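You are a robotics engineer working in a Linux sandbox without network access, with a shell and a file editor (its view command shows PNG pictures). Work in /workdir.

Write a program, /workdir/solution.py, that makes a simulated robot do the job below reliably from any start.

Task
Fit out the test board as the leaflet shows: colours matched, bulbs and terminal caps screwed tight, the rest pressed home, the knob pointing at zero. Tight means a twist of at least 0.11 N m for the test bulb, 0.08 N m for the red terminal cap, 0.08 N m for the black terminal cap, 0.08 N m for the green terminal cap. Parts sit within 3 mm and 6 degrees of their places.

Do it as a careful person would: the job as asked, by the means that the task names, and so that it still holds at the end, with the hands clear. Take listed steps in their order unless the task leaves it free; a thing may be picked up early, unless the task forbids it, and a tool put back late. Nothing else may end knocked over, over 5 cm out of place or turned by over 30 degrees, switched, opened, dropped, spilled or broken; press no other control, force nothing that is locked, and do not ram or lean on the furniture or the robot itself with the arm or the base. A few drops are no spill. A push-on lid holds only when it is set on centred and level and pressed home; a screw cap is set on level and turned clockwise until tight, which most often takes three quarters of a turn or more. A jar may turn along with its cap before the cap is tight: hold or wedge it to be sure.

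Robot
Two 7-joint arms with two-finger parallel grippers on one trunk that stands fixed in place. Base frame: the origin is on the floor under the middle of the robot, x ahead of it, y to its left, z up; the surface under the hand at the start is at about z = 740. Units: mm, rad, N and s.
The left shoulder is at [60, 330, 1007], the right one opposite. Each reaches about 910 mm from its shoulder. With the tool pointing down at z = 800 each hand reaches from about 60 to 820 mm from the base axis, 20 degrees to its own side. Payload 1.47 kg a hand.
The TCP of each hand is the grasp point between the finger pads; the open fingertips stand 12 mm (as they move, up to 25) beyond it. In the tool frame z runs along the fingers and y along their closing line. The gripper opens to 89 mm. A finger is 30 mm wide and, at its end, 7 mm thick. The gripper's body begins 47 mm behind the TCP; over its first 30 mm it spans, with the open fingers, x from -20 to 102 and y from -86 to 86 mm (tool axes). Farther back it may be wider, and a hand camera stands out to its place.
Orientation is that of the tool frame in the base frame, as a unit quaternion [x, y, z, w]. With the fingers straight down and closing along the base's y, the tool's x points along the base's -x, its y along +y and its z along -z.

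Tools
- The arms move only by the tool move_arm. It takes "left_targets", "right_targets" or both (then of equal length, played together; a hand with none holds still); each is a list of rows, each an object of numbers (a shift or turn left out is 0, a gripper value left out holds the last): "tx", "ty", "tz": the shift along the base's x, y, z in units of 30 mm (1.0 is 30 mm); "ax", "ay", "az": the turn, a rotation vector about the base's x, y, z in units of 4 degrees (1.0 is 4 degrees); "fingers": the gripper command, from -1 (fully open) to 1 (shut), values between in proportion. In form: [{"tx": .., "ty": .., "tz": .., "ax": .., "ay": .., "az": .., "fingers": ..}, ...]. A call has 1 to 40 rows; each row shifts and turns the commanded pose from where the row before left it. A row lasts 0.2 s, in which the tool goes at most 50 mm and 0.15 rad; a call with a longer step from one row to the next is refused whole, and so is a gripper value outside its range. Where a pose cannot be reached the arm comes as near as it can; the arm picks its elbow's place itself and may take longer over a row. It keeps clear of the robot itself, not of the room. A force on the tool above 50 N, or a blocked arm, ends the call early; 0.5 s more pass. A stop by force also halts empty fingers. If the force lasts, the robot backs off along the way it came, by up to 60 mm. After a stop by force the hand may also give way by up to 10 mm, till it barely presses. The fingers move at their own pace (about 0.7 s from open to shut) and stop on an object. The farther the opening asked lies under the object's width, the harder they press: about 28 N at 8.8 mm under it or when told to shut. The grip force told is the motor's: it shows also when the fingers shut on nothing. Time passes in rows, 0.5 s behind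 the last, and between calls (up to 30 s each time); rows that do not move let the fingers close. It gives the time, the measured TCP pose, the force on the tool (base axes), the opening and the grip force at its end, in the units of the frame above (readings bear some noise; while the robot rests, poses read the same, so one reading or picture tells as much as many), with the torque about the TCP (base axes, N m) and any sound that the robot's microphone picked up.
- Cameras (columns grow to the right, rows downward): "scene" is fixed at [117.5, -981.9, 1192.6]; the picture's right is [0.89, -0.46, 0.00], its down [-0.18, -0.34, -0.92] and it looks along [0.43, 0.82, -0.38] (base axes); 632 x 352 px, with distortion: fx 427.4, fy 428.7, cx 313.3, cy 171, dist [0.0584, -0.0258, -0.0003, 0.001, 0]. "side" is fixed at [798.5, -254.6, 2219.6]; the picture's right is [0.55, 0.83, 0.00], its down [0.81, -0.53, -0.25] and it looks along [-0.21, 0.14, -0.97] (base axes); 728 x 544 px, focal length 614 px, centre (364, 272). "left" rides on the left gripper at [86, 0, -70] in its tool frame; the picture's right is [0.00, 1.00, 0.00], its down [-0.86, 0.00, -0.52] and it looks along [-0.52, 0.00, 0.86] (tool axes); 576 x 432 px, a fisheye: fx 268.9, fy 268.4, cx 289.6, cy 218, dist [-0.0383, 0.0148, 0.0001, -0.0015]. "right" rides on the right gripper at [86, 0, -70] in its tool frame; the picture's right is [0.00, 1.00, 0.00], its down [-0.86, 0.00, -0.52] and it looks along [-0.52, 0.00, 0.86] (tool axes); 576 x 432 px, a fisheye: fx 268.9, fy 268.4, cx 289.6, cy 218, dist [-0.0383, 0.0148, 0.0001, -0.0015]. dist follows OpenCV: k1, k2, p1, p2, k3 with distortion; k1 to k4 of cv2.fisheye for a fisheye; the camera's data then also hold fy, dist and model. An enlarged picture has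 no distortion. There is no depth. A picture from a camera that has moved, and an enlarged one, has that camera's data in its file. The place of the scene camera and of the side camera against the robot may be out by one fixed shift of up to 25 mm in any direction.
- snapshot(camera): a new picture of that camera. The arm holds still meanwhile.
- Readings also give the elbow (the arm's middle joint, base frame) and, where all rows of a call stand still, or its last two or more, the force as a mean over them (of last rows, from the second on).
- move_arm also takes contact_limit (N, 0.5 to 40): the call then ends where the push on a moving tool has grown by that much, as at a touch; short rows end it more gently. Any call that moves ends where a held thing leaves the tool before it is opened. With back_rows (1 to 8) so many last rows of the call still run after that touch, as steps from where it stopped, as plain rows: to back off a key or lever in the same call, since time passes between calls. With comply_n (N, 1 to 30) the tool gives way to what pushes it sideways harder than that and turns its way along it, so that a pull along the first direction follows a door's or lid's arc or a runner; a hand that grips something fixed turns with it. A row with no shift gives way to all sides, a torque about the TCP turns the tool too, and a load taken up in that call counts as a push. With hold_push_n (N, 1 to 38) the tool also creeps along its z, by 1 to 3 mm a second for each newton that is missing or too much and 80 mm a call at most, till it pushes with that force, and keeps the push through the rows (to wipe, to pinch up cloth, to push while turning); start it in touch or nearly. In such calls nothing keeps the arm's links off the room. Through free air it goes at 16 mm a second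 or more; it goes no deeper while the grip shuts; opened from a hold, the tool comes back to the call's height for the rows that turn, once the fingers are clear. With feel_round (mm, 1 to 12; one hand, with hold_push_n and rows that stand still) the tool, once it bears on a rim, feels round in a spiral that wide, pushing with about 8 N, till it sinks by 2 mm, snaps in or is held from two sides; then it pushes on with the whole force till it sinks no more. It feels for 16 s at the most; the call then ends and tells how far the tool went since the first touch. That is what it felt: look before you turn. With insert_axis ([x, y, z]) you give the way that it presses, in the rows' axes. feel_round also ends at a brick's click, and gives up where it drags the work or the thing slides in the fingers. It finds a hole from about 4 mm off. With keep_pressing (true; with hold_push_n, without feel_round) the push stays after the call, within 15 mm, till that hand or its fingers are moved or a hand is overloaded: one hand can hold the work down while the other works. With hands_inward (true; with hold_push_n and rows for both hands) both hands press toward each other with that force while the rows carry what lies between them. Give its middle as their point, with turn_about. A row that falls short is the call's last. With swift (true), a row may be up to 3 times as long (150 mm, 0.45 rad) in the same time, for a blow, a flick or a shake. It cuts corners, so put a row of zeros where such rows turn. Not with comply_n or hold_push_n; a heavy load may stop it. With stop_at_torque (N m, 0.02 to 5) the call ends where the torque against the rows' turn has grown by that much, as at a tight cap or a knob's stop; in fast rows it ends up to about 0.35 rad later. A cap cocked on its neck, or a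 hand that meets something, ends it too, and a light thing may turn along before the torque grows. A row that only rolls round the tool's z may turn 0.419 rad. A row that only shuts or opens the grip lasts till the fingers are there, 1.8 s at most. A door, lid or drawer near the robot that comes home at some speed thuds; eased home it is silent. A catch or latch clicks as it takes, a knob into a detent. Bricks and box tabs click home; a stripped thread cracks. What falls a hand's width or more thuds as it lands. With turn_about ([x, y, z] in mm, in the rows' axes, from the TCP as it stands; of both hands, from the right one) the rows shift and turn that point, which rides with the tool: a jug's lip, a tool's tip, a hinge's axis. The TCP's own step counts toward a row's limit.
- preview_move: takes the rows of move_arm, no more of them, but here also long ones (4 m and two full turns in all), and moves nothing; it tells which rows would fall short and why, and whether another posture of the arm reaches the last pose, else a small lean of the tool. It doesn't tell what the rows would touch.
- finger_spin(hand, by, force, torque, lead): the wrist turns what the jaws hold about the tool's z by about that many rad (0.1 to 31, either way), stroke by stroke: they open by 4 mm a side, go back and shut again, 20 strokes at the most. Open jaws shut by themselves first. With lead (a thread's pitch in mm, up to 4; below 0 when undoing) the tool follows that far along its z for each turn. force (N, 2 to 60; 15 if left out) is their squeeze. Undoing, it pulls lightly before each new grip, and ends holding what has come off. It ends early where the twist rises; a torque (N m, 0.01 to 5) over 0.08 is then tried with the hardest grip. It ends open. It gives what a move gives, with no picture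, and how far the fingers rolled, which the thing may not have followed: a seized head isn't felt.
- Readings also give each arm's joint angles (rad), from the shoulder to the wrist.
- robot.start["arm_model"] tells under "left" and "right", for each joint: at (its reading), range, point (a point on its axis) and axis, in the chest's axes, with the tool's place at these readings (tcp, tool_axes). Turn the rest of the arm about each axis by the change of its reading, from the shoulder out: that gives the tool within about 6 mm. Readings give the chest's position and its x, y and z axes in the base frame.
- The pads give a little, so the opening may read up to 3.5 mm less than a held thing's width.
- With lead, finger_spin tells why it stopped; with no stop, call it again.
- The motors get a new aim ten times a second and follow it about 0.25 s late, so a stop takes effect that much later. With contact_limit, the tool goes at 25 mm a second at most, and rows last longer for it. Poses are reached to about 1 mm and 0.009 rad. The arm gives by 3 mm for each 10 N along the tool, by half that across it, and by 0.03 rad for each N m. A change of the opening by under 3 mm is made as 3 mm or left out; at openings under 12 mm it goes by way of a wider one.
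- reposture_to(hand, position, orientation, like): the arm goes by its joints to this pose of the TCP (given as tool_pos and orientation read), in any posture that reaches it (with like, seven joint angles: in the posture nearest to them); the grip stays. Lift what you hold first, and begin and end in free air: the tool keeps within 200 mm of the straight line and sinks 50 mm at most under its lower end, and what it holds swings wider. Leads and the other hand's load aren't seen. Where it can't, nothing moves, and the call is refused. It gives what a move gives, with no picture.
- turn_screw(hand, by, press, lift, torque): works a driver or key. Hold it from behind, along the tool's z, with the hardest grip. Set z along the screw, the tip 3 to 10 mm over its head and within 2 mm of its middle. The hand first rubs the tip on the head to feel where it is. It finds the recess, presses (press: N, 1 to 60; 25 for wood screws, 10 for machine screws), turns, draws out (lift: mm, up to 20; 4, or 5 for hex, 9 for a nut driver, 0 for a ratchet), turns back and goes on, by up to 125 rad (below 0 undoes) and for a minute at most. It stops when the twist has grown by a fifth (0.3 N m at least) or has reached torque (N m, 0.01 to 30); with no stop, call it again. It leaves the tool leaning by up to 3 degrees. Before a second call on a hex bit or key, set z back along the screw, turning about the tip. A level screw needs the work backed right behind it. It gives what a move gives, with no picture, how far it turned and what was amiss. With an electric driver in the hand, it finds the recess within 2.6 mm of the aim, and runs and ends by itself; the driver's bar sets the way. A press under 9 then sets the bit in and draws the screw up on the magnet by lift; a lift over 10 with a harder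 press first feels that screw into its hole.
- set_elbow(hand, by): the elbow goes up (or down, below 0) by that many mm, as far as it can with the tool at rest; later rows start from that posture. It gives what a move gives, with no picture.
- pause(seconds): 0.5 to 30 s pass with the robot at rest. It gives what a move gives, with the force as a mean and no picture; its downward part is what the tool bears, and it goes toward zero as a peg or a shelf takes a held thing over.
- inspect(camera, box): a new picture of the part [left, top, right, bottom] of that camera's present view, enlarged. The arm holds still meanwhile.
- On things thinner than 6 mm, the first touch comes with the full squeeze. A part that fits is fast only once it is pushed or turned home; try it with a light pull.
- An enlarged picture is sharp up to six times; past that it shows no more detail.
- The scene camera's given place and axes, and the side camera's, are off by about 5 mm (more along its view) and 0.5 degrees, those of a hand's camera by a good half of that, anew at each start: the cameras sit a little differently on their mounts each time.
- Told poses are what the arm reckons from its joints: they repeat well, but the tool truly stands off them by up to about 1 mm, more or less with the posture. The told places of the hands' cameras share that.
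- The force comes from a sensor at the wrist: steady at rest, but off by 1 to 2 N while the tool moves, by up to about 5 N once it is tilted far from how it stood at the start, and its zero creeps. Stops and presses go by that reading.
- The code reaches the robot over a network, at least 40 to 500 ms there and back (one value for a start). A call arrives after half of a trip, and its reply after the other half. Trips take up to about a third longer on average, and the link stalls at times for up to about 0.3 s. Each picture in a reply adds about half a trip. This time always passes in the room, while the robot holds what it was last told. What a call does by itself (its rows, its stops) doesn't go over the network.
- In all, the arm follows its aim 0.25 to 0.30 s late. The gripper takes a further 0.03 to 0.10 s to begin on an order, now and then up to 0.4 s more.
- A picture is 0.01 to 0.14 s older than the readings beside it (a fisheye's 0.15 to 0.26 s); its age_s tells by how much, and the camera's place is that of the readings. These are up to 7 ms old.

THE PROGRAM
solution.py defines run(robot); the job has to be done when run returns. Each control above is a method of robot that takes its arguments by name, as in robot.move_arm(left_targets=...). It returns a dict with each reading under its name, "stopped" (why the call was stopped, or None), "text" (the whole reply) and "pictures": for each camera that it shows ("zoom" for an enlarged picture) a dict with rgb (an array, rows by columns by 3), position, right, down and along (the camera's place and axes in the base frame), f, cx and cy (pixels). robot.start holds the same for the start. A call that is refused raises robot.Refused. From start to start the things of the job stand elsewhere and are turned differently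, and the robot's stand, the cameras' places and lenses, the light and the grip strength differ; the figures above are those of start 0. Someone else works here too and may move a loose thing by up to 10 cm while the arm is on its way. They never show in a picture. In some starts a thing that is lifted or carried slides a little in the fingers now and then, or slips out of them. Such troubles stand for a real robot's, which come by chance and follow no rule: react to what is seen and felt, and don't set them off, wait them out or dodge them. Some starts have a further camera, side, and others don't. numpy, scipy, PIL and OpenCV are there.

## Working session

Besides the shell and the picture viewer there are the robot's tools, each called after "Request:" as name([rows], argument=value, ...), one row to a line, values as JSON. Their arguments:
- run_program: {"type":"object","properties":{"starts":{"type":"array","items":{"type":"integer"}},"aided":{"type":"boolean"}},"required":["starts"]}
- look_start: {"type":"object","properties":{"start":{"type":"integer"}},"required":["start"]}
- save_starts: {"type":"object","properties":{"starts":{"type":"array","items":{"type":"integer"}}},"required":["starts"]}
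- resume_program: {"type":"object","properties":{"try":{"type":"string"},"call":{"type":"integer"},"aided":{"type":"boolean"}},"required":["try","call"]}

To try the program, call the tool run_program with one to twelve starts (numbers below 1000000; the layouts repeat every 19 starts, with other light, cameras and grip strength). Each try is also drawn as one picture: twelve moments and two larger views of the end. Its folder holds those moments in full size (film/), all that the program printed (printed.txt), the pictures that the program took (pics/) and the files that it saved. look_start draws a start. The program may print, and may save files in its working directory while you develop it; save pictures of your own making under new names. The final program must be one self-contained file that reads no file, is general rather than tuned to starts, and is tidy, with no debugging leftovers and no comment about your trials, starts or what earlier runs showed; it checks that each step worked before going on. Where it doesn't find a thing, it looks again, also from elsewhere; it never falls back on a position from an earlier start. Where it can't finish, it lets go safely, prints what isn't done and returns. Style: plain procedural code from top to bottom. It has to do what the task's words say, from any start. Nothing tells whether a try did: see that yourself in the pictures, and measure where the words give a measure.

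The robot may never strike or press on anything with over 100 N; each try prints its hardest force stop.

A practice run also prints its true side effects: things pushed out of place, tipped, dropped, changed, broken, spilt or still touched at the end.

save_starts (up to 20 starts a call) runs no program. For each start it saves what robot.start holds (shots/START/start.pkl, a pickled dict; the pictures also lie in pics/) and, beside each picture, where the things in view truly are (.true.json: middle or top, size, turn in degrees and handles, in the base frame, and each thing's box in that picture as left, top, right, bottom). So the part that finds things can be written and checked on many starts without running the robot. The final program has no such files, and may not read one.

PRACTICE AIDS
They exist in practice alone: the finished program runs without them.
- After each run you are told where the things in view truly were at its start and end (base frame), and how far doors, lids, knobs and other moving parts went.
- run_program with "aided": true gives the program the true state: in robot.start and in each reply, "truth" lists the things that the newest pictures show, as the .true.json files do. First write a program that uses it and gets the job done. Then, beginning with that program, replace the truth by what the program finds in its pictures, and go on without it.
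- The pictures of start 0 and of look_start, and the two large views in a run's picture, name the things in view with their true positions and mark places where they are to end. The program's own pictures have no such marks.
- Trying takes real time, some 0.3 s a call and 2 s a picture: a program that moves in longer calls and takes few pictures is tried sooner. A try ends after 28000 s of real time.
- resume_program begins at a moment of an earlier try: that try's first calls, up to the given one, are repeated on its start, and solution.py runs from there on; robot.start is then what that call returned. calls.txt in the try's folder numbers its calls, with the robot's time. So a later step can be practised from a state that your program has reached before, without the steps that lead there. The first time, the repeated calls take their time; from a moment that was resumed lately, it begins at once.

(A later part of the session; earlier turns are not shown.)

```bash
cd /workdir; ls dev dev/src; wc -l dev/src/*.py; cat dev/build.py; cat dev/src/a_base.py dev/src/b_shapes.py
```

```text
dev:
ba.py
build.py
cal0.pkl
cam0.py
data.py
dbg.py
dbg_leg.py
drops.py
dry.py
dryall.sh
e1.py
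e2.py
e3.py
e4.py
e5.py
ev.py
evaldet.py
evalplan.py
fake.py
kin.py
lg.sh
mont.py
pinset.pkl
pinset.py
pintest.py
scene0.pkl
scene1.pkl
scene10.pkl
scene11.pkl
scene12.pkl
scene13.pkl
scene14.pkl
scene15.pkl
scene16.pkl
scene17.pkl
scene18.pkl
scene2.pkl
scene3.pkl
scene4.pkl
scene5.pkl
scene6.pkl
scene7.pkl
scene8.pkl
scene9.pkl
shapefit.py
show.py
sk.py
src
src_016
src_022
st.py
topview.py
x0.py
x1.py

dev/src:
a_base.py
b_shapes.py
c_motion.py
d_views.py
e_scene.py
f_fit.py
g_find.py
h_plan.py
i_work.py
   168 dev/src/a_base.py
   171 dev/src/b_shapes.py
   272 dev/src/c_motion.py
    96 dev/src/d_views.py
   233 dev/src/e_scene.py
   171 dev/src/f_fit.py
   184 dev/src/g_find.py
   269 dev/src/h_plan.py
   500 dev/src/i_work.py
  2064 total
import sys,glob,re
final='final' in sys.argv
s=''.join(open(f).read() for f in sorted(glob.glob('/workdir/dev/src/*.py')))
if final: s=''.join(l for l in s.splitlines(True) if '#DBG' not in l)
else:
    for a in sys.argv[1:]: s+='\n\n'+open(a).read()
    s+=open('/workdir/dev/dbg.py').read()
open('/workdir/solution.py','w').write(s)
compile(s,'solution.py','exec'); print(len(s.splitlines()),'lines')
"""Fits out the test board: fuses, bulbs, capacitors, links, knob, lenses, terminal caps.

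The hand cameras survey the table and are trued up on the holes of the board. A part that stands
upright is taken from above. A part that lies is picked up by one hand and passed to the other,
which takes it along its axis. What is out of reach for that is first laid down somewhere better.
Lengths are in mm, poses are 4 x 4 matrices in the base frame.
"""
import re
from functools import lru_cache
from itertools import islice, product
from types import SimpleNamespace

import cv2
import numpy as np
from scipy.optimize import least_squares, linear_sum_assignment
from scipy.spatial import ConvexHull
from scipy.spatial.distance import cdist
from scipy.spatial.transform import Rotation

HANDS = ("left", "right")
OTHER = {"left": "right", "right": "left"}
SIDE = {"left": 1, "right": -1}
X, Y, Z = np.eye(3)
OPEN = 89.0

world = SimpleNamespace()  # the robot, its last readings and all that is known of the table


class Setback(Exception):
    """A step did not work out; its part has to be looked for and tried again."""


# ---------------------------------------------------------------- poses

def unit(v):
    v = np.asarray(v, float)
    return v / np.maximum(np.linalg.norm(v, axis=-1, keepdims=True), 1e-9)


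def heading(degrees):
    return np.array([np.cos(np.radians(degrees)), np.sin(np.radians(degrees)), 0.0])


def pose(rotation=np.eye(3), position=(0, 0, 0)):
    result = np.eye(4)
    result[:3, :3], result[:3, 3] = rotation, position
    return result


def shift(vector):
    return pose(position=vector)


def turn(axis, degrees):
    return pose(Rotation.from_rotvec(np.radians(degrees) * np.asarray(axis, float)).as_matrix())


def frame(x, z, position=(0, 0, 0)):
    """The pose with this z axis whose x axis is nearest to the given one."""
    z = unit(z)
    y = unit(np.cross(z, x))
    return pose(np.column_stack([np.cross(y, z), y, z]), position)


def inverse(a):
    return pose(a[:3, :3].T, -a[:3, :3].T @ a[:3, 3])


def apply(a, points):
    return np.asarray(points, float) @ a[:3, :3].T + a[:3, 3]


def twist(a, b):
    """The rotation vector that turns pose a into pose b."""
    return Rotation.from_matrix(b[:3, :3] @ a[:3, :3].T).as_rotvec()


def apart(a, b):
    """Distance in mm and angle in degrees between two poses."""
    return np.linalg.norm(a[:3, 3] - b[:3, 3]), np.degrees(np.linalg.norm(twist(a, b)))


def close(a, b, distance, degrees):
    return bool(np.less(apart(a, b), (distance, degrees)).all())


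# ---------------------------------------------------------------- the arms

SHOULDER = {"left": np.array([60.0, 330, 1007]), "right": np.array([60.0, -330, 1007])}
UPPER_ARM = np.array([52.5, 0, 293])
FOREARM = np.array([-77.5, 0, 342.5])
WRIST = np.array([-76.0, 0, 247])
JOINT_RANGE = np.array([[-2.95, 2.95], [-1.92, 1.95], [-2.95, 2.95], [0.2, 2.9],
                        [-2.95, 2.95], [-1.55, 3.0], [-2.95, 2.95]])
FLANGE_TO_TOOL = np.diag([-1.0, -1, 1])


def rotations(axis, angles):
    angles = np.asarray(angles, float)
    result = np.zeros(angles.shape + (3, 3))
    i, j = (axis + 1) % 3, (axis + 2) % 3
    result[..., axis, axis] = 1
    result[..., i, i] = result[..., j, j] = np.cos(angles)
    result[..., j, i], result[..., i, j] = np.sin(angles), -np.sin(angles)
    return result


def elbow_and_wrist(hand, q):
    sign = -SIDE[hand]
    upper = rotations(2, sign * q[..., 0]) @ rotations(1, q[..., 1]) @ rotations(2, sign * q[..., 2])
    elbow = SHOULDER[hand] + upper @ UPPER_ARM
    return elbow, elbow + upper @ rotations(1, q[..., 3]) @ FOREARM


def tool_at(hand, q):
    links = [rotations(1, angle) if k % 2 else rotations(2, -SIDE[hand] * angle) for k, angle in enumerate(q)]
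    link6 = np.linalg.multi_dot(links[:6])
    return pose(link6 @ links[6] @ FLANGE_TO_TOOL, elbow_and_wrist(hand, q)[1] + link6 @ WRIST)


def wrap(angle):
    return (angle + np.pi) % (2 * np.pi) - np.pi


def postures(hand, goal):
    """All joint angles that reach a tool pose, sampled along the last joint."""
    sign = -SIDE[hand]
    q7 = np.arange(-2.8, 2.8, 0.025)
    link6 = goal[:3, :3] @ FLANGE_TO_TOOL @ rotations(2, -sign * q7)
    reach = goal[:3, 3] - link6 @ WRIST - SHOULDER[hand]
    upper, fore = np.linalg.norm(UPPER_ARM), np.linalg.norm(FOREARM)
    cosine = ((reach ** 2).sum(1) - upper ** 2 - fore ** 2) / (2 * upper * fore)
    q4 = np.arccos(np.clip(cosine, -1, 1)) + np.arctan2(*UPPER_ARM[::2]) - np.arctan2(*FOREARM[::2])
    in4 = rotations(1, -q4) @ UPPER_ARM + FOREARM
    in6 = np.einsum("nji,nj->ni", link6, reach)
    sine = -in6[:, 1] / in4[:, 0]
    possible = (np.abs(cosine) < 0.98) & (np.abs(sine) < 1)
    q7, q4, in4, in6, sine, link6 = (a[possible] for a in (q7, q4, in4, in6, sine, link6))
    found = []
    for q5 in (np.arcsin(sine), wrap(np.pi - np.arcsin(sine))):
        q6 = wrap(np.arctan2(in4[:, 0] * np.cos(q5), in4[:, 2]) - np.arctan2(in6[:, 0], in6[:, 2]))
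        link3 = link6 @ rotations(1, -q6) @ rotations(2, -q5) @ rotations(1, -q4)
        for way in (1, -1):
            q1 = np.arctan2(way * link3[:, 1, 2], way * link3[:, 0, 2])
            q2 = way * np.arccos(np.clip(link3[:, 2, 2], -1, 1))
            q3 = np.arctan2(way * link3[:, 2, 1], -way * link3[:, 2, 0])
            found.append(np.column_stack([sign * q1, q2, sign * q3, q4, sign * q5, q6, q7]))
    q = np.vstack(found)
    return q[((q > JOINT_RANGE[:, 0]) & (q < JOINT_RANGE[:, 1])).all(1)]


def strain(q):
    """How awkward a posture is: twisted links, a wound-up or straight wrist, a stretched arm."""
    return (0.6 * q[..., 2] ** 2 + 0.3 * q[..., 4] ** 2 + 4 * np.maximum(np.abs(q[..., 6]) - 2.3, 0) ** 2
            + 3 * np.maximum(0.9 - q[..., 3], 0) ** 2)


def posture(hand, goal, near=None):
    """The easiest joint angles, with the elbow up, that reach a tool pose; None if there are none."""
    if np.linalg.norm(apply(goal, -WRIST[2] * Z) - SHOULDER[hand]) > 725:
        return None
    q = postures(hand, goal)
    if near is not None:
        q = q[np.abs(q[:, 6] - near[6]) < 1.5]
    if not len(q):
        return None
    cost = strain(q) - elbow_and_wrist(hand, q)[0][:, 2] / 150
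    return q[cost.argmin()] if strain(q[cost.argmin()]) < 2.2 else None


# ---------------------------------------------------------------- shapes, made of convex solids

def solid(points, colour=None):
    """The convex hull of the points, with its planes and its edges and the two faces at each."""
    points = np.asarray(points, float)
    hull = ConvexHull(points)
    ends, faces = [], []
    for face, (corners, neighbours) in enumerate(zip(hull.simplices, hull.neighbors)):
        for k, neighbour in enumerate(neighbours):
            normals = hull.equations[[face, neighbour], :3]
            if face < neighbour and normals[0] @ normals[1] < 0.9999:
                ends.append(points[np.delete(corners, k)])
                faces.append(normals)
    return SimpleNamespace(points=points[hull.vertices], planes=np.unique(hull.equations.round(4), axis=0),
                           triangles=points[hull.simplices], ends=np.array(ends), faces=np.array(faces),
                           colour=colour)


def box(x, y, z):
    return np.array(list(product(x, y, z)), float)


def lathe(profile, y=0.0, sides=24):
    """Points of a round body about an axis along z; the profile lists radius and height."""
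    return np.array([r * heading(360 * k / sides) + [0, y, z] for r, z in profile for k in range(sides)])


def surface(solids, spacing):
    """Points all over the solids, about that far apart."""
    points = []
    for a, b, c in np.vstack([s.triangles for s in solids]):
        count = int(max(np.linalg.norm(b - a), np.linalg.norm(c - a), np.linalg.norm(c - b)) / spacing) + 2
        i, j = np.triu_indices(count)
        points.append(a + np.outer(i, b - c) / (count - 1) + np.outer(j, c - a) / (count - 1))
    points = np.vstack(points)
    return points[np.unique((points / spacing).round(), axis=0, return_index=True)[1]]


def tip(width):
    """How far the fingertips stand beyond the TCP at this opening."""
    return np.sqrt(55 ** 2 - (width / 2 - 9) ** 2) - 29.9


@lru_cache(None)
def finger_solids(width):
    inner, end = width / 2, tip(width)
    knuckle, level = 50 + 0.41 * width, -32 - 0.41 * width
    link = [(inner + 2, end - 40), (inner + 18, end - 42), (knuckle, level), (knuckle, level - 18), (15, -70)]
    finger = [box((-15, 15), (inner, inner + 7.5), (end - 40, end)),
              box((-8, 8), (inner + 7, inner + 13), (end - 42, end - 10)),
              np.array([(x, y, z) for x in (-13, 13) for y, z in link])]
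    return [solid(points * [1, side, 1]) for points in finger for side in (1, -1)]


PALM = [solid(np.vstack([box((-21, 30), (-53, 53), (-47, -75)), lathe([(42, -120), (42, -160)], sides=8)])),
        solid(box((-57, -28), (-14, 14), (-78, -122))),
        solid(np.vstack([box((70, 112), (-17, 17), (-64, -100)), box((30, 40), (-17, 17), (-110, -150))]))]

PALM_POINTS = surface(PALM, 8.0)


@lru_cache(None)
def pad_points(width):
    return surface(finger_solids(width)[:4], 2.5)


@lru_cache(None)
def hand_points(width):
    """The hand's surface in the tool frame: dense at the fingers, sparser behind them."""
    return np.vstack([pad_points(width), surface(finger_solids(width)[4:], 6.0), PALM_POINTS])


def edge_samples(solids):
    """Points about a millimetre apart on all edges, with direction, the faces beside them and their solid."""
    rows = []
    for number, body in enumerate(solids):
        for (a, b), faces in zip(body.ends, body.faces):
            length = np.linalg.norm(b - a)
            count = max(round(length), 1)
            rows += [np.r_[a + (b - a) * (k + 0.5) / count, unit(b - a), faces.ravel(), length / count, number]
                     for k in range(count)]
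    rows = np.array(rows)
    return SimpleNamespace(points=rows[:, :3], along=rows[:, 3:6], faces=rows[:, 6:12].reshape(-1, 2, 3),
                           length=rows[:, 12], solid=rows[:, 13].astype(int))


# ---------------------------------------------------------------- the parts and the board
# A part's z runs up its axis from the face that meets its seat; its pins lie along its y.

def make_kind(name, family, solids, shank, hold, rim, waists, lying=90):
    """Heights on the axis: a hand that passes the part on keeps under shank, one that sets it in comes down to
    hold, one that only moves it takes a waist. At rim above its seat it may first meet it."""
    corners = np.vstack([s.points for s in solids])
    low, high = corners.min(0), corners.max(0)
    return SimpleNamespace(name=name, family=family, solids=solids, colour=solids[0].colour, corners=corners,
                           points=surface(solids, 1.8), edges=edge_samples(solids), lying=lying,
                           shank=shank, hold=hold, rim=rim, waists=waists, round=family not in ("fuse", "link"),
                           small=high[2] < 20, bottom=low[2], top=high[2], middle=(low + high) / 2,
                           radius=np.linalg.norm(corners - (low + high) / 2, axis=1).max())


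def pins(radius, length, spacing, colour):
    profile = [(0.45 * radius, -length), (radius, radius - length), (radius, 1)]
    return [solid(lathe(profile, y, 10), colour) for y in (-spacing, spacing)]


def arc(centre, radius, height, first=0, step=14):
    """The profile of a dome about a point on the axis, from that many degrees above its widest part."""
    return [(radius * np.cos(a), centre + height * np.sin(a)) for a in np.radians(np.arange(first, 90.1, step))]


def slab(x, y, z, rounding):
    """A box about the z axis with rounded edges."""
    core = box((rounding - x, x - rounding), (rounding - y, y - rounding), (z[0] + rounding, z[1] - rounding))
    ball = lathe(arc(0, rounding, rounding, -90, 30), sides=12)
    return np.unique((core[:, None] + ball).reshape(-1, 3).round(6), axis=0)


FUSE = make_kind("fuse", "fuse",
                 [solid(slab(12, 27, (0, 9), 1.8), "white"), solid(slab(7, 21, (6, 24), 3), "white")]
                 + [solid(box((-0.75, 0.75), (y - 4, y + 4), (-12, 1)), "brass") for y in (-15, 15)],
                 shank=9, hold=11, rim=12, waists=[4.5], lying=108)
BULB = make_kind("bulb", "bulb",
                 [solid(lathe(arc(51.8, 22.7, 22.9, -42) + [(12.5, 28)]), "white"),
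                  solid(lathe([(13, 23), (14, 31)]), "white"), solid(lathe([(4, 0), (13, 4.5), (13, 24)]), "metal")],
                 shank=22, hold=44, rim=21, waists=[52, 10], lying=79)
LINK = make_kind("link", "link", [solid(slab(6, 14.5, (0, 22), 3), "black")] + pins(2, 12, 9.5, "metal"),
                 shank=9, hold=4, rim=12, waists=[11, 6, 16])
CAPACITORS = [make_kind(colour + " capacitor", "capacitor",
                        [solid(lathe([(r - 0.5, 0), (r, 0.8), (r, top - 1.2), (r - 1.2, top)]), colour)]
                        + pins(1.5, 9, 6, "brass"), shank=top - 26, hold=top - 24, rim=9, waists=[top / 2, 9, top - 9])
              for colour, r, top in (("black", 12.5, 46), ("yellow", 13.5, 50), ("blue", 15, 52), ("red", 16, 56))]
KNOB = make_kind("knob", "knob", [solid(lathe([(16, 0), (16, 17.2), (13.8, 18.8)]), "black")],
                 shank=7, hold=4, rim=10.5, waists=[9])
LENSES = [make_kind(colour + " lens", "lens", [solid(lathe([(8.5, 0)] + arc(11.2, 8.5, 5)), colour)],
                    shank=3, hold=2.5, rim=8.3, waists=[5]) for colour in ("orange", "green")]
CAPS = [make_kind(colour + " terminal cap", "cap", [solid(lathe([(9.4, 0), (9.4, 17), (8.6, 18)]), colour)],
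                  shank=7, hold=5, rim=11.5, waists=[9]) for colour in ("red", "black", "green")]
KINDS = [FUSE, BULB, *CAPACITORS, LINK, KNOB, *LENSES, *CAPS]

# The board's frame lies in the middle of its face, x away from the robot.
BOARD_HEIGHT = 32.0
COLUMNS = (148, 92, 36, -20)
LINK_HOLES = {"OUT": -77.5, "IN": -58.5}

# The leaflet's steps in their order: the kind of part and its pose on the board.
STEPS = ([(FUSE, shift([72, y, 18]) @ turn(Z, 90)) for y in (-90, -145)]
         + [(BULB, shift([74, y, 6.5])) for y in (140, 60)]
         + [(kind, shift([6, y, 14.1])) for kind, y in zip(CAPACITORS, COLUMNS)]
         + [(LINK, shift([LINK_HOLES[way], y, 16.4]) @ turn(Z, 90)) for way, y in zip(("OUT", "IN", "IN", "OUT"), COLUMNS)]
         + [(KNOB, shift([-8, -94, 4.5]))]
         + [(kind, shift([x, -156, 3])) for kind, x in zip(LENSES, (12, -26))]
         + [(kind, shift([-74, y, 10])) for kind, y in zip(CAPS, (-72, -116, -160))])

HOLES = np.array([(x, y, 16.45) for x in (-49, -68, -87) for y in COLUMNS]
                 + [(6, y + side, 14.15) for side in (-6, 6) for y in COLUMNS])

# The board and what stands on it, each body with its colour.
BOARD_BODIES = ([("cream", box((-114, 114), (-184, 184), (-BOARD_HEIGHT, 0)))]
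                + [(colour, box((50, 98), (-44, 4), (0, 12))) for colour in ("black", "white")]
                + [("white", box((-11, 11), (183 * side, 207 * side), (-BOARD_HEIGHT, -26))) for side in (-1, 1)]
                + [("white", box((-96, -40), (y - 9, y + 9), (0, 16))) for y in COLUMNS]
                + [("white", box((42, 102), (y - 15, y + 15), (0, 18))) for y in (-90, -145)]
                + [(colour, lathe([(radius, 0), (radius, height)], y) + x * X) for colour, x, y, radius, height in
                   [("black", 6, y, 17, 14) for y in COLUMNS]
                   + [(colour, 74, y, r, 27.5) for y in (140, 60) for colour, r in (("white", 22), ("orange", 15))]
                   + [("white", -8, -94, 4, 15), ("white", 12, -156, 6, 11.5), ("white", -26, -156, 6, 11.5)]
                   + [(kind.colour, *seat[:2, 3], *size) for kind, seat in STEPS for size in
                      {"capacitor": [(22, 0.1)], "lens": [(13, 0.1)], "cap": [(11, 10), (3, 21.5)]}.get(kind.family, ())]])
```

```bash
cd /workdir; cat dev/src/c_motion.py dev/src/d_views.py dev/src/e_scene.py
```

```text
# ---------------------------------------------------------------- keeping clear of things

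CELL = 2.0
MAP_CORNER = np.array([0.0, -900])
MAP_SHAPE = (620, 900)
ROOMY = 12  # clearance for travelling
ARM_RADIUS = 70


def cells(points):
    index = ((np.asarray(points)[..., :2] - MAP_CORNER) / CELL).round().astype(int)
    return np.clip(index[..., 0], 0, MAP_SHAPE[0] - 1), np.clip(index[..., 1], 0, MAP_SHAPE[1] - 1)


def redraw(without=()):
    """Renews the map of heights from the fixtures and from the parts that are not in a hand."""
    heights = world.fixtures.copy()
    for part in world.parts:
        if part.pose is not None and not any(part is other for other in without):
            points = apply(part.pose, part.kind.points)
            np.maximum.at(heights, cells(points), points[:, 2])
    world.heights = {0: heights}


def heights(margin):
    """The map of heights with every thing grown by a margin; fingers may graze the bare table."""
    if margin not in world.heights:
        size = 2 * int(margin / CELL) + 1
        kernel = cv2.getStructuringElement(cv2.MORPH_ELLIPSE if margin <= ROOMY else cv2.MORPH_RECT, (size, size))
        grown = cv2.dilate(world.heights[0], kernel)
        world.heights[margin] = grown + margin * ((grown > world.table + 0.5) | (margin >= ROOMY))
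    return world.heights[margin]


def free(points, margin):
    return (points[:, 2] > heights(margin)[cells(points)]).all()


def outline(hand, width=None):
    """Points of a hand and of what it holds, in the tool frame."""
    points = hand_points(round(max(opening(hand), 0) if width is None else width))
    part = world.held[hand]
    return points if part is None else np.vstack([points, apply(part.grip[hand], part.kind.points[::4])])


def arm_points(hand, place, q):
    """Points along the middle of an arm, from its foot to its flange."""
    joints = [SHOULDER[hand] - 260 * Z, SHOULDER[hand], *elbow_and_wrist(hand, q), apply(place, -190 * Z)]
    return np.vstack([np.linspace(a, b, 6) for a, b in zip(joints, joints[1:])])


def fits(hand, place, q, points, margin):
    """Whether hand and arm keep off the table's things and off the arm's own foot."""
    arm, hand_in_base = arm_points(hand, place, q), apply(place, points)
    return (free(hand_in_base, margin) and free(arm[12:], ARM_RADIUS)
            and cdist(hand_in_base[::12], arm[:12]).min() > ARM_RADIUS + 25)


def gap_between_arms(first, second):
    """Each of the two is given as the points of its hand and the points along its arm."""
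    return min(cdist(first[0], second[0]).min(), cdist(first[0], second[1]).min() - ARM_RADIUS,
               cdist(first[1], second[0]).min() - ARM_RADIUS, cdist(first[1], second[1]).min() - 2 * ARM_RADIUS)


def limb(hand, place, q, points):
    return apply(place, points[::12]), arm_points(hand, place, q)


# ---------------------------------------------------------------- moving

def call(name, **arguments):
    try:
        reply = getattr(world.robot, name)(**arguments)
    except world.robot.Refused as refusal:
        log("refused", name, refusal)  #DBG
        raise Setback(f"{name} was refused: {refusal}") from None
    if "left_tool_pos" in reply:
        world.readings = reply
    for line in re.findall(r"heard:(.*)", reply["text"]):
        world.sounds += re.findall(r"[a-z]+", line)
    record(name, arguments, reply)  #DBG
    return reply


def tool(hand):
    return pose(Rotation.from_quat(world.readings[hand + "_orientation"]).as_matrix(),
                world.readings[hand + "_tool_pos"])


def joints(hand):
    return np.array(world.readings[hand + "_joint angles"])


def opening(hand):
    return world.readings[hand + "_width"]


def finger_command(width):
    return float(np.clip(1 - 2 * width / OPEN, -1, 1))


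def set_fingers(hand, width):
    call("move_arm", **{hand + "_targets": [{"fingers": finger_command(width)}]})
    return opening(hand)


def between(start, goal, step):
    """Poses on the straight way to a goal, no more than a step or a row's turn apart."""
    distance, angle = apart(start, goal)
    swing = twist(start, goal)
    return [pose(Rotation.from_rotvec(t * swing).as_matrix() @ start[:3, :3], (1 - t) * start[:3, 3] + t * goal[:3, 3])
            for t in np.linspace(0, 1, int(max(distance / step, angle / 7)) + 2)[1:]]


def follow(hand, way, **options):
    """Moves through the poses and lets the arm settle. Returns why it was stopped, or None."""
    rows = [dict(zip(("tx", "ty", "tz", "ax", "ay", "az"),
                     np.r_[(b[:3, 3] - a[:3, 3]) / 30, np.degrees(twist(a, b)) / 4].tolist()))
            for a, b in zip([tool(hand)] + way, way)] + [{}, {}]
    for first in range(0, len(rows), 40):
        stopped = call("move_arm", **{hand + "_targets": rows[first:first + 40]}, **options)["stopped"]
        if stopped:
            return stopped
    return None


def straight(hand, goal, step=30.0):
    return follow(hand, between(tool(hand), goal, step))


def approach(hand, goal, along, limit=5, slowly=5):
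    """Goes to a pose along a direction, the last millimetres slowly, and stops at a touch.

    Returns how far short of the pose it is.
    """
    distance = (goal - tool(hand))[:3, 3] @ along
    lined_up, near = (shift(-back * along) @ goal for back in (max(distance - 15, slowly), slowly))
    way = between(tool(hand), lined_up, 5) + between(lined_up, near, 5) + between(near, goal, 1.3)
    follow(hand, way, contact_limit=limit)
    return (goal - tool(hand))[:3, 3] @ along


def swing(hand, goal, q):
    """Moves by the joints to a pose, in parts if the arm finds no way at once. Returns why it stopped, or None."""
    log("swing", hand, goal[:3, 3], "dq", q - joints(hand))  #DBG
    for parts in (1, 4, 9):
        stops = [(tool_at(hand, stop), stop) for stop in np.linspace(joints(hand), q, parts + 1)[1:-1]]
        try:
            for place, like in stops + [(goal, q)]:
                stopped = call("reposture_to", hand=hand, position=place[:3, 3].tolist(), like=like.tolist(),
                               orientation=Rotation.from_matrix(place[:3, :3]).as_quat().tolist())["stopped"]
                if stopped:
                    return stopped
            return None
        except Setback:
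            continue
    return "no way was found"


def passable(hand, way, margin):
    """Whether a hand can pass through these poses and postures while the other holds still.

    With no margin given, only the other arm is in question, as on the way straight up.
    """
    points, other = outline(hand), OTHER[hand]
    still = limb(other, tool(other), joints(other), outline(other))
    least_gap = min(35, gap_between_arms(limb(hand, tool(hand), joints(hand), points), still) - 3)
    return (all(margin is None or fits(hand, place, q, points, margin) for place, q in way)
            and all(gap_between_arms(limb(hand, place, q, points), still) > least_gap for place, q in way))


def can_slide(hand, start, goal, margin):
    """Whether the straight way is clear; start and goal are a pose and its posture each."""
    way = between(start[0], goal[0], 15)
    return passable(hand, list(zip(way, np.linspace(start[1], goal[1], len(way) + 1)[1:])), margin)


def can_swing(hand, start, goal):
    """Whether the even move of all joints is clear, and keeps so near the line that the arm will take it."""
    count = int((np.abs(goal[1] - start[1]) * [700, 700, 700, 600, 300, 300, 130]).max() / 20) + 3
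    way = [(tool_at(hand, q), q) for q in np.linspace(start[1], goal[1], count)]
    track = np.array([place[:3, 3] for place, _ in way])
    return (np.linalg.norm(track - np.linspace(track[0], track[-1], count), axis=1).max() < 160
            and track[:, 2].min() > track[[0, -1], 2].min() - 30 and passable(hand, way, ROOMY))


def raised(hand, stop, level):
    """A pose and its posture lifted to a level, and drawn toward the shoulder if the arm needs that."""
    place, q = stop
    inward = unit((SHOULDER[hand] - place[:3, 3]) * [1, 1, 0])
    for back in (0, 30, 70, 120) if level > place[2, 3] + 5 else ():
        lifted = shift((level - place[2, 3]) * Z + back * inward) @ place
        lifted_q = posture(hand, lifted, q)
        if lifted_q is not None:
            return lifted, lifted_q
    return stop


def detours(hand, start, goal):
    """Yields lists of stops between two others: none, one midway on the line or by the joints, one by the shoulder."""
    yield []
    q = (start[1] + goal[1]) / 2
    on_line = pose(tool_at(hand, q)[:3, :3], (start[0][:3, 3] + goal[0][:3, 3]) / 2)
    for place, near in ((on_line, q), (beside_shoulder(hand, 35), None), (beside_shoulder(hand, 0), None)):
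        if posture(hand, place, near) is not None:
            yield [(place, posture(hand, place, near))]
    yield [(tool_at(hand, q), q)]


def next_leg(hand, goal):
    """The first leg of a clear way to a goal: the pose, and the posture if it is to go by the joints.

    Short ways go straight. Others go up, across by the joints, perhaps by way of a further stop, and down.
    """
    here, ideal = (tool(hand), joints(hand)), posture(hand, tool(hand), joints(hand))
    end = goal, posture(hand, goal, here[1])
    short = (end[1] is not None and apart(here[0], goal)[1] < 30 and np.linalg.norm((goal - here[0])[:2, 3]) < 260
             and can_slide(hand, here, end, ROOMY if np.linalg.norm((goal - here[0])[:2, 3]) > 40 else 2))
    if short and (ideal is None or np.abs(ideal - here[1]).max() < 0.7 or not free(apply(here[0], outline(hand)), 40)):
        return goal, None
    end = goal, posture(hand, goal)
    ways = []
    for rise in (0, 150, 200, 250, 300) if end[1] is not None else ():
        up, over = (raised(hand, stop, world.table + rise) for stop in (here, end))
        ways += [(number, rise, up, stops + [over]) for number, stops in enumerate(detours(hand, up, over))]
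    for _, _, up, stops in sorted(ways, key=lambda way: way[:2]):
        if (all(can_swing(hand, a, b) for a, b in zip([up] + stops, stops))
                and can_slide(hand, stops[-1], end, 2) and can_slide(hand, here, up, None)):
            return stops[0] if up is here else (up[0], None)
    return (goal, None) if short else None


def travel(hand, goal, width=None):
    """Takes a hand through free air to a goal, with the other hand out of the way if need be."""
    if width is not None and abs(opening(hand) - width) > 2:
        set_fingers(hand, width)
    misses = 0
    for _ in range(8):
        leg = next_leg(hand, goal)
        if leg is None and world.held[OTHER[hand]] is None and not resting(OTHER[hand]) and goal is not REST[hand]:
            rest(OTHER[hand])
            leg = next_leg(hand, goal)
        if leg is None:
            raise Setback("there is no clear way for the " + hand + " hand")
        if straight(hand, leg[0]) if leg[1] is None else swing(hand, *leg):
            raise Setback("the " + hand + " hand was stopped on its way")
        if close(tool(hand), goal, 3, 1.5):
            return
        misses += not close(tool(hand), leg[0], 3, 1.5)
        if misses > 1:
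            break
    raise Setback("the " + hand + " hand did not get there")


def beside_shoulder(hand, bearing):
    outward = heading(SIDE[hand] * bearing)
    return frame(outward, -Z, SHOULDER[hand] + 370 * outward)


REST = {hand: beside_shoulder(hand, 35) for hand in HANDS}
RESTING_LIMB = {hand: limb(hand, REST[hand], posture(hand, REST[hand]), hand_points(round(OPEN))) for hand in HANDS}


def resting(hand):
    return apart(tool(hand), REST[hand])[0] < 20


def rest(hand):
    if not resting(hand):
        travel(hand, REST[hand])


# ---------------------------------------------------------------- pictures

def camera_pose(picture):
    return frame(picture["right"], picture["along"], picture["position"])


def photo(hand, target, radius):
    """An enlarged picture from a hand's camera of what lies within a radius round a point."""
    lens = world.robot.start["pictures"][hand]
    x, y, z = apply(inverse(tool(hand) @ world.mount[hand] @ world.mount_error[hand]), target)
    off_axis = np.arctan2(np.hypot(x, y), z)
    middle = [lens["cx"], lens["cy"]] + lens["f"] * off_axis * (1 + lens["dist"][0] * off_axis ** 2) * unit([x, y])
    half = np.clip(lens["f"] * np.arctan2(radius, np.linalg.norm([x, y, z])), 40, 150)
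    middle = np.clip(middle, half, np.array(lens["rgb"].shape[1::-1]) - half)
    picture = call("inspect", camera=hand, box=[int(v) for v in np.r_[middle - half, middle + half]])["pictures"]["zoom"]
    view = SimpleNamespace(hand=hand, rgb=picture["rgb"], f=picture["f"], told=camera_pose(picture),
                           centre=np.array([picture["cx"], picture["cy"]]),
                           hands={h: (tool(h), max(round(opening(h)), 0)) for h in HANDS})
    record_view(view)  #DBG
    return view


def eye(view):
    return view.told @ world.mount_error[view.hand]


def project(view, points):
    local = apply(inverse(eye(view)), points)
    return view.f * local[..., :2] / np.maximum(local[..., 2:], 1.0) + view.centre


def onto_level(view, pixels, level):
    """Where the rays of pixels meet a level plane."""
    camera, flat = eye(view), (np.asarray(pixels, float) - view.centre) / view.f
    rays = np.concatenate([flat, np.ones(flat.shape[:-1] + (1,))], -1) @ camera[:3, :3].T
    return camera[:3, 3] + rays * (level - camera[2, 3]) / rays[..., 2:]


def viewpoint(hand, target, direction, distance, outward, pitch):
    """The tool pose whose camera looks at a target along a direction, pitched off the tool's z."""
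    place = frame(outward, direction) @ turn(Y, pitch)
    return shift(target - distance * unit(direction) - apply(place, world.mount[hand][:3, 3])) @ place


def look(target, radius, distance, direction=-Z, hands=HANDS, yaw=0):
    """Moves a camera to look at a point, as nearly along the direction as it can, and takes a picture."""
    choices = []
    for hand, tilt, side, spin, pitch in product(hands, (0, 14, 28, 42), range(0, 360, 45), (0, -50, 50), (14, 26, 2)):
        if tilt or not side:
            along = -Z * np.cos(np.radians(tilt)) + heading(side) * np.sin(np.radians(tilt))
            outward = apply(turn(Z, yaw + spin), target - SHOULDER[hand]) * [1, 1, 0]
            cost = (np.degrees(np.arccos(np.clip(along @ unit(direction), -1, 1))) + abs(spin) / 4 + abs(pitch - 14) / 4
                    + np.linalg.norm(target - tool(hand)[:3, 3]) / 100)
            choices.append((cost, hand, along, outward, pitch))
    tried = 0
    for _, hand, along, outward, pitch in sorted(choices, key=lambda choice: choice[0]):
        place = viewpoint(hand, target, along, distance, outward, pitch)
        q = posture(hand, place)
        if q is not None and fits(hand, place, q, outline(hand, OPEN), ROOMY) and tried < 4:
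            tried += 1
            try:
                travel(hand, place, OPEN)
                return photo(hand, target, radius)
            except Setback:
                log("look failed", target)  #DBG
    return None


def survey():
    """Pictures of the whole table from above, each place from two sides; each survey from other spots."""
    views, aside = [], 45 * heading(135 * world.surveys) * bool(world.surveys)
    world.surveys += 1
    for hand in HANDS:
        rest(OTHER[hand])
        for column, y in enumerate((80, 240, 400, 560)):
            for x in (320, 550, 780)[::1 if column % 2 == 0 else -1]:
                views.append(look(aside + [x, SIDE[hand] * y, world.table], 180, 370, hands=[hand]))
    return [view for view in views if view is not None]


def begin(robot):
    """What is known before anything has been looked at: whatever stands far off may be tall."""
    world.robot, world.readings, world.sounds = robot, robot.start, []
    world.steps, world.parts, world.held = list(STEPS), [], dict.fromkeys(HANDS)
    world.to_look_at, world.failed_grasps, world.not_done = [], [], []
    world.surveys, world.survey_due = 0, False
    world.mount = {h: inverse(tool(h)) @ camera_pose(robot.start["pictures"][h]) for h in HANDS}
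    world.mount_error = {h: np.eye(4) for h in HANDS}
    world.cast = dict.fromkeys(HANDS, (0.0, 0.0))
    world.table = 740.0
    x = MAP_CORNER[0] + CELL * np.arange(MAP_SHAPE[0])
    profile = np.interp(x, [560, 720, 860, 862], [100, 280, 280, 900])
    world.fixtures = np.tile(world.table + profile[:, None], (1, MAP_SHAPE[1])).astype(np.float32)
    redraw()


# ---------------------------------------------------------------- colours

# Bounds of log(red / green), log(green / blue) and log brightness.
COLOURS = {"table": ((0.2, 0.56), (-0.05, 0.23), (0, 9)),
           "cream": ((-0.06, 0.12), (0.09, 0.3), (4.7, 9)),
           "wood": ((0.06, 0.42), (0.24, 0.7), (0, 9)),
           "black": ((-0.16, 0.19), (-0.16, 0.19), (0, 4.9)),
           "white": ((-0.15, 0.18), (-0.15, 0.18), (4.55, 9)),
           "metal": ((-0.16, 0.2), (-0.16, 0.19), (0, 9)),
           "brass": ((-0.05, 0.55), (0.24, 2), (0, 9)),
           "red": ((0.56, 3), (-0.1, 0.42), (0, 9)),
           "orange": ((0.12, 1.2), (0.4, 3), (0, 9)),
           "yellow": ((-0.15, 0.24), (0.43, 3), (0, 9)),
           "green": ((-3, -0.22), (0.15, 2), (0, 9)),
           "blue": ((-2, -0.1), (-2, -0.12), (0, 9))}
TABLE_TONE = (0.37, 0.09)


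def tones(view, rgb):
    red, green, blue = np.moveaxis(np.log(rgb[..., :3] + np.float32(4)), -1, 0)
    cast = world.cast[view.hand]
    return np.stack([red - green - cast[0], green - blue - cast[1], (red + green + blue) / 3], -1)


def likeness(tone, colour):
    """From 1, well within the colour's bounds, to -1, well outside them."""
    low, high = np.float32(COLOURS[colour]).T
    inside = np.minimum(tone - low, high - tone) / np.float32([0.05, 0.05, 0.15])
    return np.clip(np.minimum(np.minimum(inside[..., 0], inside[..., 1]), inside[..., 2]), -1, 1)


def balance_colours(views):
    """Measures each camera's colour cast on the table top."""
    for hand in HANDS:
        world.cast[hand] = (0.0, 0.0)
        tone = np.vstack([tones(v, v.rgb[::8, ::8]).reshape(-1, 3) for v in views if v.hand == hand])
        world.cast[hand] = (np.median(tone[likeness(tone, "table") > 0, :2], axis=0) - TABLE_TONE).tolist()


def overhead(view, image, corner, shape, step, level):
    """A view's image laid onto a level grid whose rows run along x; NaN where it shows nothing."""
    lens = np.array([[view.f, 0, view.centre[0]], [0, view.f, view.centre[1]], [0, 0, 1]])
    grid = np.array([[0, step, corner[0]], [step, 0, corner[1]], [0, 0, level], [0, 0, 1]])
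    return cv2.warpPerspective(np.float32(image), lens @ inverse(eye(view))[:3] @ grid, shape[::-1],
                               flags=cv2.INTER_LINEAR | cv2.WARP_INVERSE_MAP, borderValue=(np.nan,) * 4)


def mosaic(views, images, level, combine=np.add):
    """The views' images over the whole map: their mean, or their least or greatest; -1 where none shows."""
    total, count = np.zeros(MAP_SHAPE, np.float32), np.zeros(MAP_SHAPE, np.float32)
    for view, image in zip(views, images):
        layer = overhead(view, image, MAP_CORNER, MAP_SHAPE, CELL, level)
        shown = np.isfinite(layer)
        total = np.where(shown, np.where(count > 0, combine(total, layer), layer), total)
        count += shown
    return np.where(count > 0, total / (np.maximum(count, 1) if combine is np.add else 1), -1)


def colour_mosaic(views, colour, level, combine=np.add):
    return mosaic(views, (likeness(tones(v, v.rgb), colour) for v in views), level, combine)


def patches(mask, least_area):
    """The connected patches of a map, largest first, each as its points' x and y."""
    count, labels, stats, _ = cv2.connectedComponentsWithStats(np.uint8(mask))
    return [np.float32(MAP_CORNER + CELL * np.argwhere(labels == k))
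            for k in sorted(range(1, count), key=lambda k: -stats[k, 4]) if stats[k, 4] * CELL ** 2 >= least_area]


def paint(image, points, value):
    """Fills the convex hull of points given as column and row."""
    hull = cv2.convexHull(np.int32(np.clip(points, -8000, 8000) * 16))
    return cv2.fillConvexPoly(image, hull, value, shift=4)


def footprint(points):
    return paint(np.zeros(MAP_SHAPE, np.uint8), (points[:, 1::-1] - MAP_CORNER[::-1]) / CELL, 1) > 0


def opened(mask, size):
    return cv2.morphologyEx(np.uint8(mask), cv2.MORPH_OPEN, np.ones((size, size))) > 0


# ---------------------------------------------------------------- the board and the cameras

def find_board(views):
    """Roughly: where a cream rectangle of the board's size fits best."""
    cream = np.float32(colour_mosaic(views, "cream", world.table + BOARD_HEIGHT))
    best = -np.inf
    for yaw in range(-20, 21, 2):
        pattern = np.zeros((200, 240), np.float32)
        for grow, value in ((14, -1), (0, 1)):
            corners = apply(turn(Z, yaw), box((-108 - grow, 108 + grow), (-178 - grow, 178 + grow), (0,)))
            paint(pattern, corners[:, 1::-1] / CELL + [120, 100], value)
        score = cv2.matchTemplate(cream, pattern, cv2.TM_CCORR)
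        if score.max() > best:
            best, spot = score.max(), np.unravel_index(score.argmax(), score.shape)
            middle = MAP_CORNER + CELL * np.add(spot, [100, 120])
            world.board = shift([*middle, world.table + BOARD_HEIGHT]) @ turn(Z, yaw)


def peak(score):
    """Where a map is highest, to a fraction of a cell."""
    i, j = np.add(np.unravel_index(score[1:-1, 1:-1].argmax(), np.subtract(score.shape, 2)), 1)
    return [i, j] + np.clip([(a - c) / (2 * min(a + c - 2 * b, -1e-9))
                             for a, b, c in (score[i - 1:i + 2, j], score[i, j - 1:j + 2])], -1, 1)


def find_holes(view, reach):
    """The board's empty holes in a view, as their numbers and pixels."""
    step, places, scores = 0.25, apply(world.board, HOLES), {}
    pattern = -np.float32(np.clip(2.2 - step * np.hypot(*np.mgrid[-18:19, -18:19]), 0, 0.4))
    count = int(reach / step)
    grey = view.rgb.mean(2)
    for number, place in enumerate(places):
        patch = overhead(view, grey, place[:2] - step * (count + 18), (2 * count + 37,) * 2, step, place[2])
        if np.isfinite(patch).all():
            scores[number] = cv2.matchTemplate(patch, pattern, cv2.TM_CCOEFF_NORMED)
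    if len(scores) < 8:
        return [], []
    near = np.hypot(*(np.moveaxis(np.indices((2 * count + 1,) * 2), 0, -1) - peak(sum(scores.values()))).T).T < 8
    numbers = [n for n, score in scores.items() if score[near].max() > 0.6]
    spots = [places[n] + [*(step * (peak(np.where(near, scores[n], -1)) - count)), 0] for n in numbers]
    return numbers, project(view, np.reshape(spots, (-1, 3)))


def small_move(change):
    """The pose for three shifts in mm and a rotation vector in degrees."""
    return pose(Rotation.from_rotvec(np.radians(change[3:])).as_matrix(), change[:3])


def true_up(views):
    """Fits the board's pose and the cameras' mounting errors to the holes; the arms may stand a little off."""
    rough, values = world.board, np.zeros(16)
    for reach in (10, 4):
        seen = [(view, *find_holes(view, reach)) for view in views]
        seen = [sight for sight in seen if len(sight[1]) >= 8]
        if min(sum(sight[0].hand == hand for sight in seen) for hand in HANDS) < 2:
            return False

        def misfit(values):
            world.board = rough @ small_move(np.r_[values[:3], 0, 0, values[3]])
            world.mount_error = {"left": small_move(values[4:10]), "right": small_move(values[10:16])}
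            pixels = [(project(view, apply(world.board, HOLES[numbers]) + off) - spots).ravel() / 0.4
                      for (view, numbers, spots), off in zip(seen, values[16:].reshape(-1, 3))]
            return np.concatenate(pixels + [values[16:] / 0.4, values[2:3] / 0.7,
                                            values[4:16] / np.tile([3, 3, 3, 0.4, 0.4, 0.4], 2)])

        fit = least_squares(misfit, np.r_[values[:16], np.zeros(3 * len(seen))], loss="soft_l1", max_nfev=30)
        values, error = fit.x, np.median(np.abs(misfit(fit.x)))
        log("true_up", len(seen), sum(len(s[1]) for s in seen), error, world.board[:3, 3], values[3:16], np.abs(values[16:]).max())  #DBG
    world.table = world.board[2, 3] - BOARD_HEIGHT
    return error < 1.5


# ---------------------------------------------------------------- the other fixtures

RACK_HEIGHT = 16.0
LEAFLET_HEIGHT = 275.0
LEAFLET_SLOPE = 2.2


def prism(corners, low, high):
    return np.array([(x, y, z) for x, y in corners for z in (low, high)])


def find_leaflet(views, on_table):
    """The ends of the leaflet's foot: the straight near edge of the large white patch, left end last."""
    white = colour_mosaic(views, "white", world.table, np.maximum) > 0
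    bare = colour_mosaic(views, "table", world.table, np.maximum) > 0
    x = MAP_CORNER[0] + CELL * np.arange(MAP_SHAPE[0])[:, None]
    found = patches(opened(white & ~bare & on_table & (x > world.board[0, 3] + 120), 5), 15000)
    if not found:
        return None
    front = np.array([(found[0][found[0][:, 1] == y, 0].min(), y) for y in np.unique(found[0][:, 1])])
    lines = [np.polyfit(*front[[k, k + 40]].T[::-1], 1) for k in range(0, len(front) - 40, 3)]
    on_line = max((np.abs(np.polyval(line, front[:, 1]) - front[:, 0]) < 3 for line in lines), key=np.sum)
    line = np.polyfit(*front[on_line].T[::-1], 1)
    return np.array([[np.polyval(line, y), y, world.table] for y in front[on_line, 1][[0, -1]]])


def map_fixtures(views):
    """Finds the table's edges, the racks and the leaflet, and draws them and the board into the map of heights."""
    table = patches(opened(colour_mosaic(views, "table", world.table) > 0.3, 5), 3000)
    (near, right), (far, left) = np.percentile(np.vstack(table), [0.02, 99.98], axis=0)
    world.table_top = box((near, far), (right, left), (world.table,))
    on_table = footprint(world.table_top)
    world.clutter = [(colour, apply(world.board, body)) for colour, body in BOARD_BODIES]
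    rim = footprint(apply(world.board, box((-121, 121), (-191, 191), (0,))))
    wood = ~opened(colour_mosaic(views, "wood", world.table + RACK_HEIGHT - 1) < 0.4, 5)
    world.racks = []
    ground = np.moveaxis(np.indices(MAP_SHAPE), 0, -1) * CELL + MAP_CORNER
    fixtures = np.where(ground[..., 0] > far - 10, world.table + 900, world.table)
    foot = find_leaflet(views, on_table)
    if foot is not None:
        along, width = unit(foot[1] - foot[0]), np.linalg.norm(foot[1] - foot[0])
        leaflet = frame(np.cross(along, Z), Z, foot[0])
        back, across = np.moveaxis((ground - foot[0, :2]) @ leaflet[:2, :2], -1, 0)
        covered = (back > -2) & (across > -4) & (across < width + 4)
        rise = np.clip(LEAFLET_SLOPE * (back + 4), 0, LEAFLET_HEIGHT)
        fixtures = np.maximum(fixtures, world.table + covered * rise)
        sheet = [(-2, 0), (LEAFLET_HEIGHT / LEAFLET_SLOPE, LEAFLET_HEIGHT), (230, LEAFLET_HEIGHT), (230, 0)]
        world.clutter.append(("white", apply(leaflet, [(x, y, z) for x, z in sheet for y in (-4, width + 4)])))
        wood &= ~covered
    for patch in patches(opened(wood & on_table & ~rim, 15), 4000):
        world.racks.append(prism(cv2.boxPoints(cv2.minAreaRect(patch)), world.table, world.table + RACK_HEIGHT))
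    for body in [apply(world.board, body) for _, body in BOARD_BODIES] + world.racks:
        fixtures = np.maximum(fixtures, footprint(body) * body[:, 2].max())
    world.fixtures = np.float32(fixtures)
    log("table", near, far, right, left, "leaflet", None if foot is None else foot[:, :2].ravel(), "racks", [np.r_[r.mean(0)[:2], np.ptp(r, axis=0)[:2]] for r in world.racks])  #DBG
    redraw()


def get_bearings():
    """Surveys the table, finds the board, trues up the cameras on it and maps the fixtures. Gives the views."""
    views = survey()
    balance_colours(views)
    find_board(views)
    map_fixtures(views)
    close_ups = []
    for distance in (200, 250):
        holes = apply(world.board, HOLES.mean(0))
        for hand in HANDS[::-1]:
            outward = unit((holes - SHOULDER[hand]) * [1, 1, 0])
            for yaw, lean in ((-110, 0 * Z), (-40, 0.5 * np.cross(outward, Z)), (0, 0.5 * outward), (110, 0 * Z)):
                close_ups.append(look(holes, 105, distance, lean - Z, [hand], yaw))
            rest(hand)
        if true_up(views + [view for view in close_ups if view is not None]):
            map_fixtures(views)
            return views
    raise Setback("the board was not found")
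```

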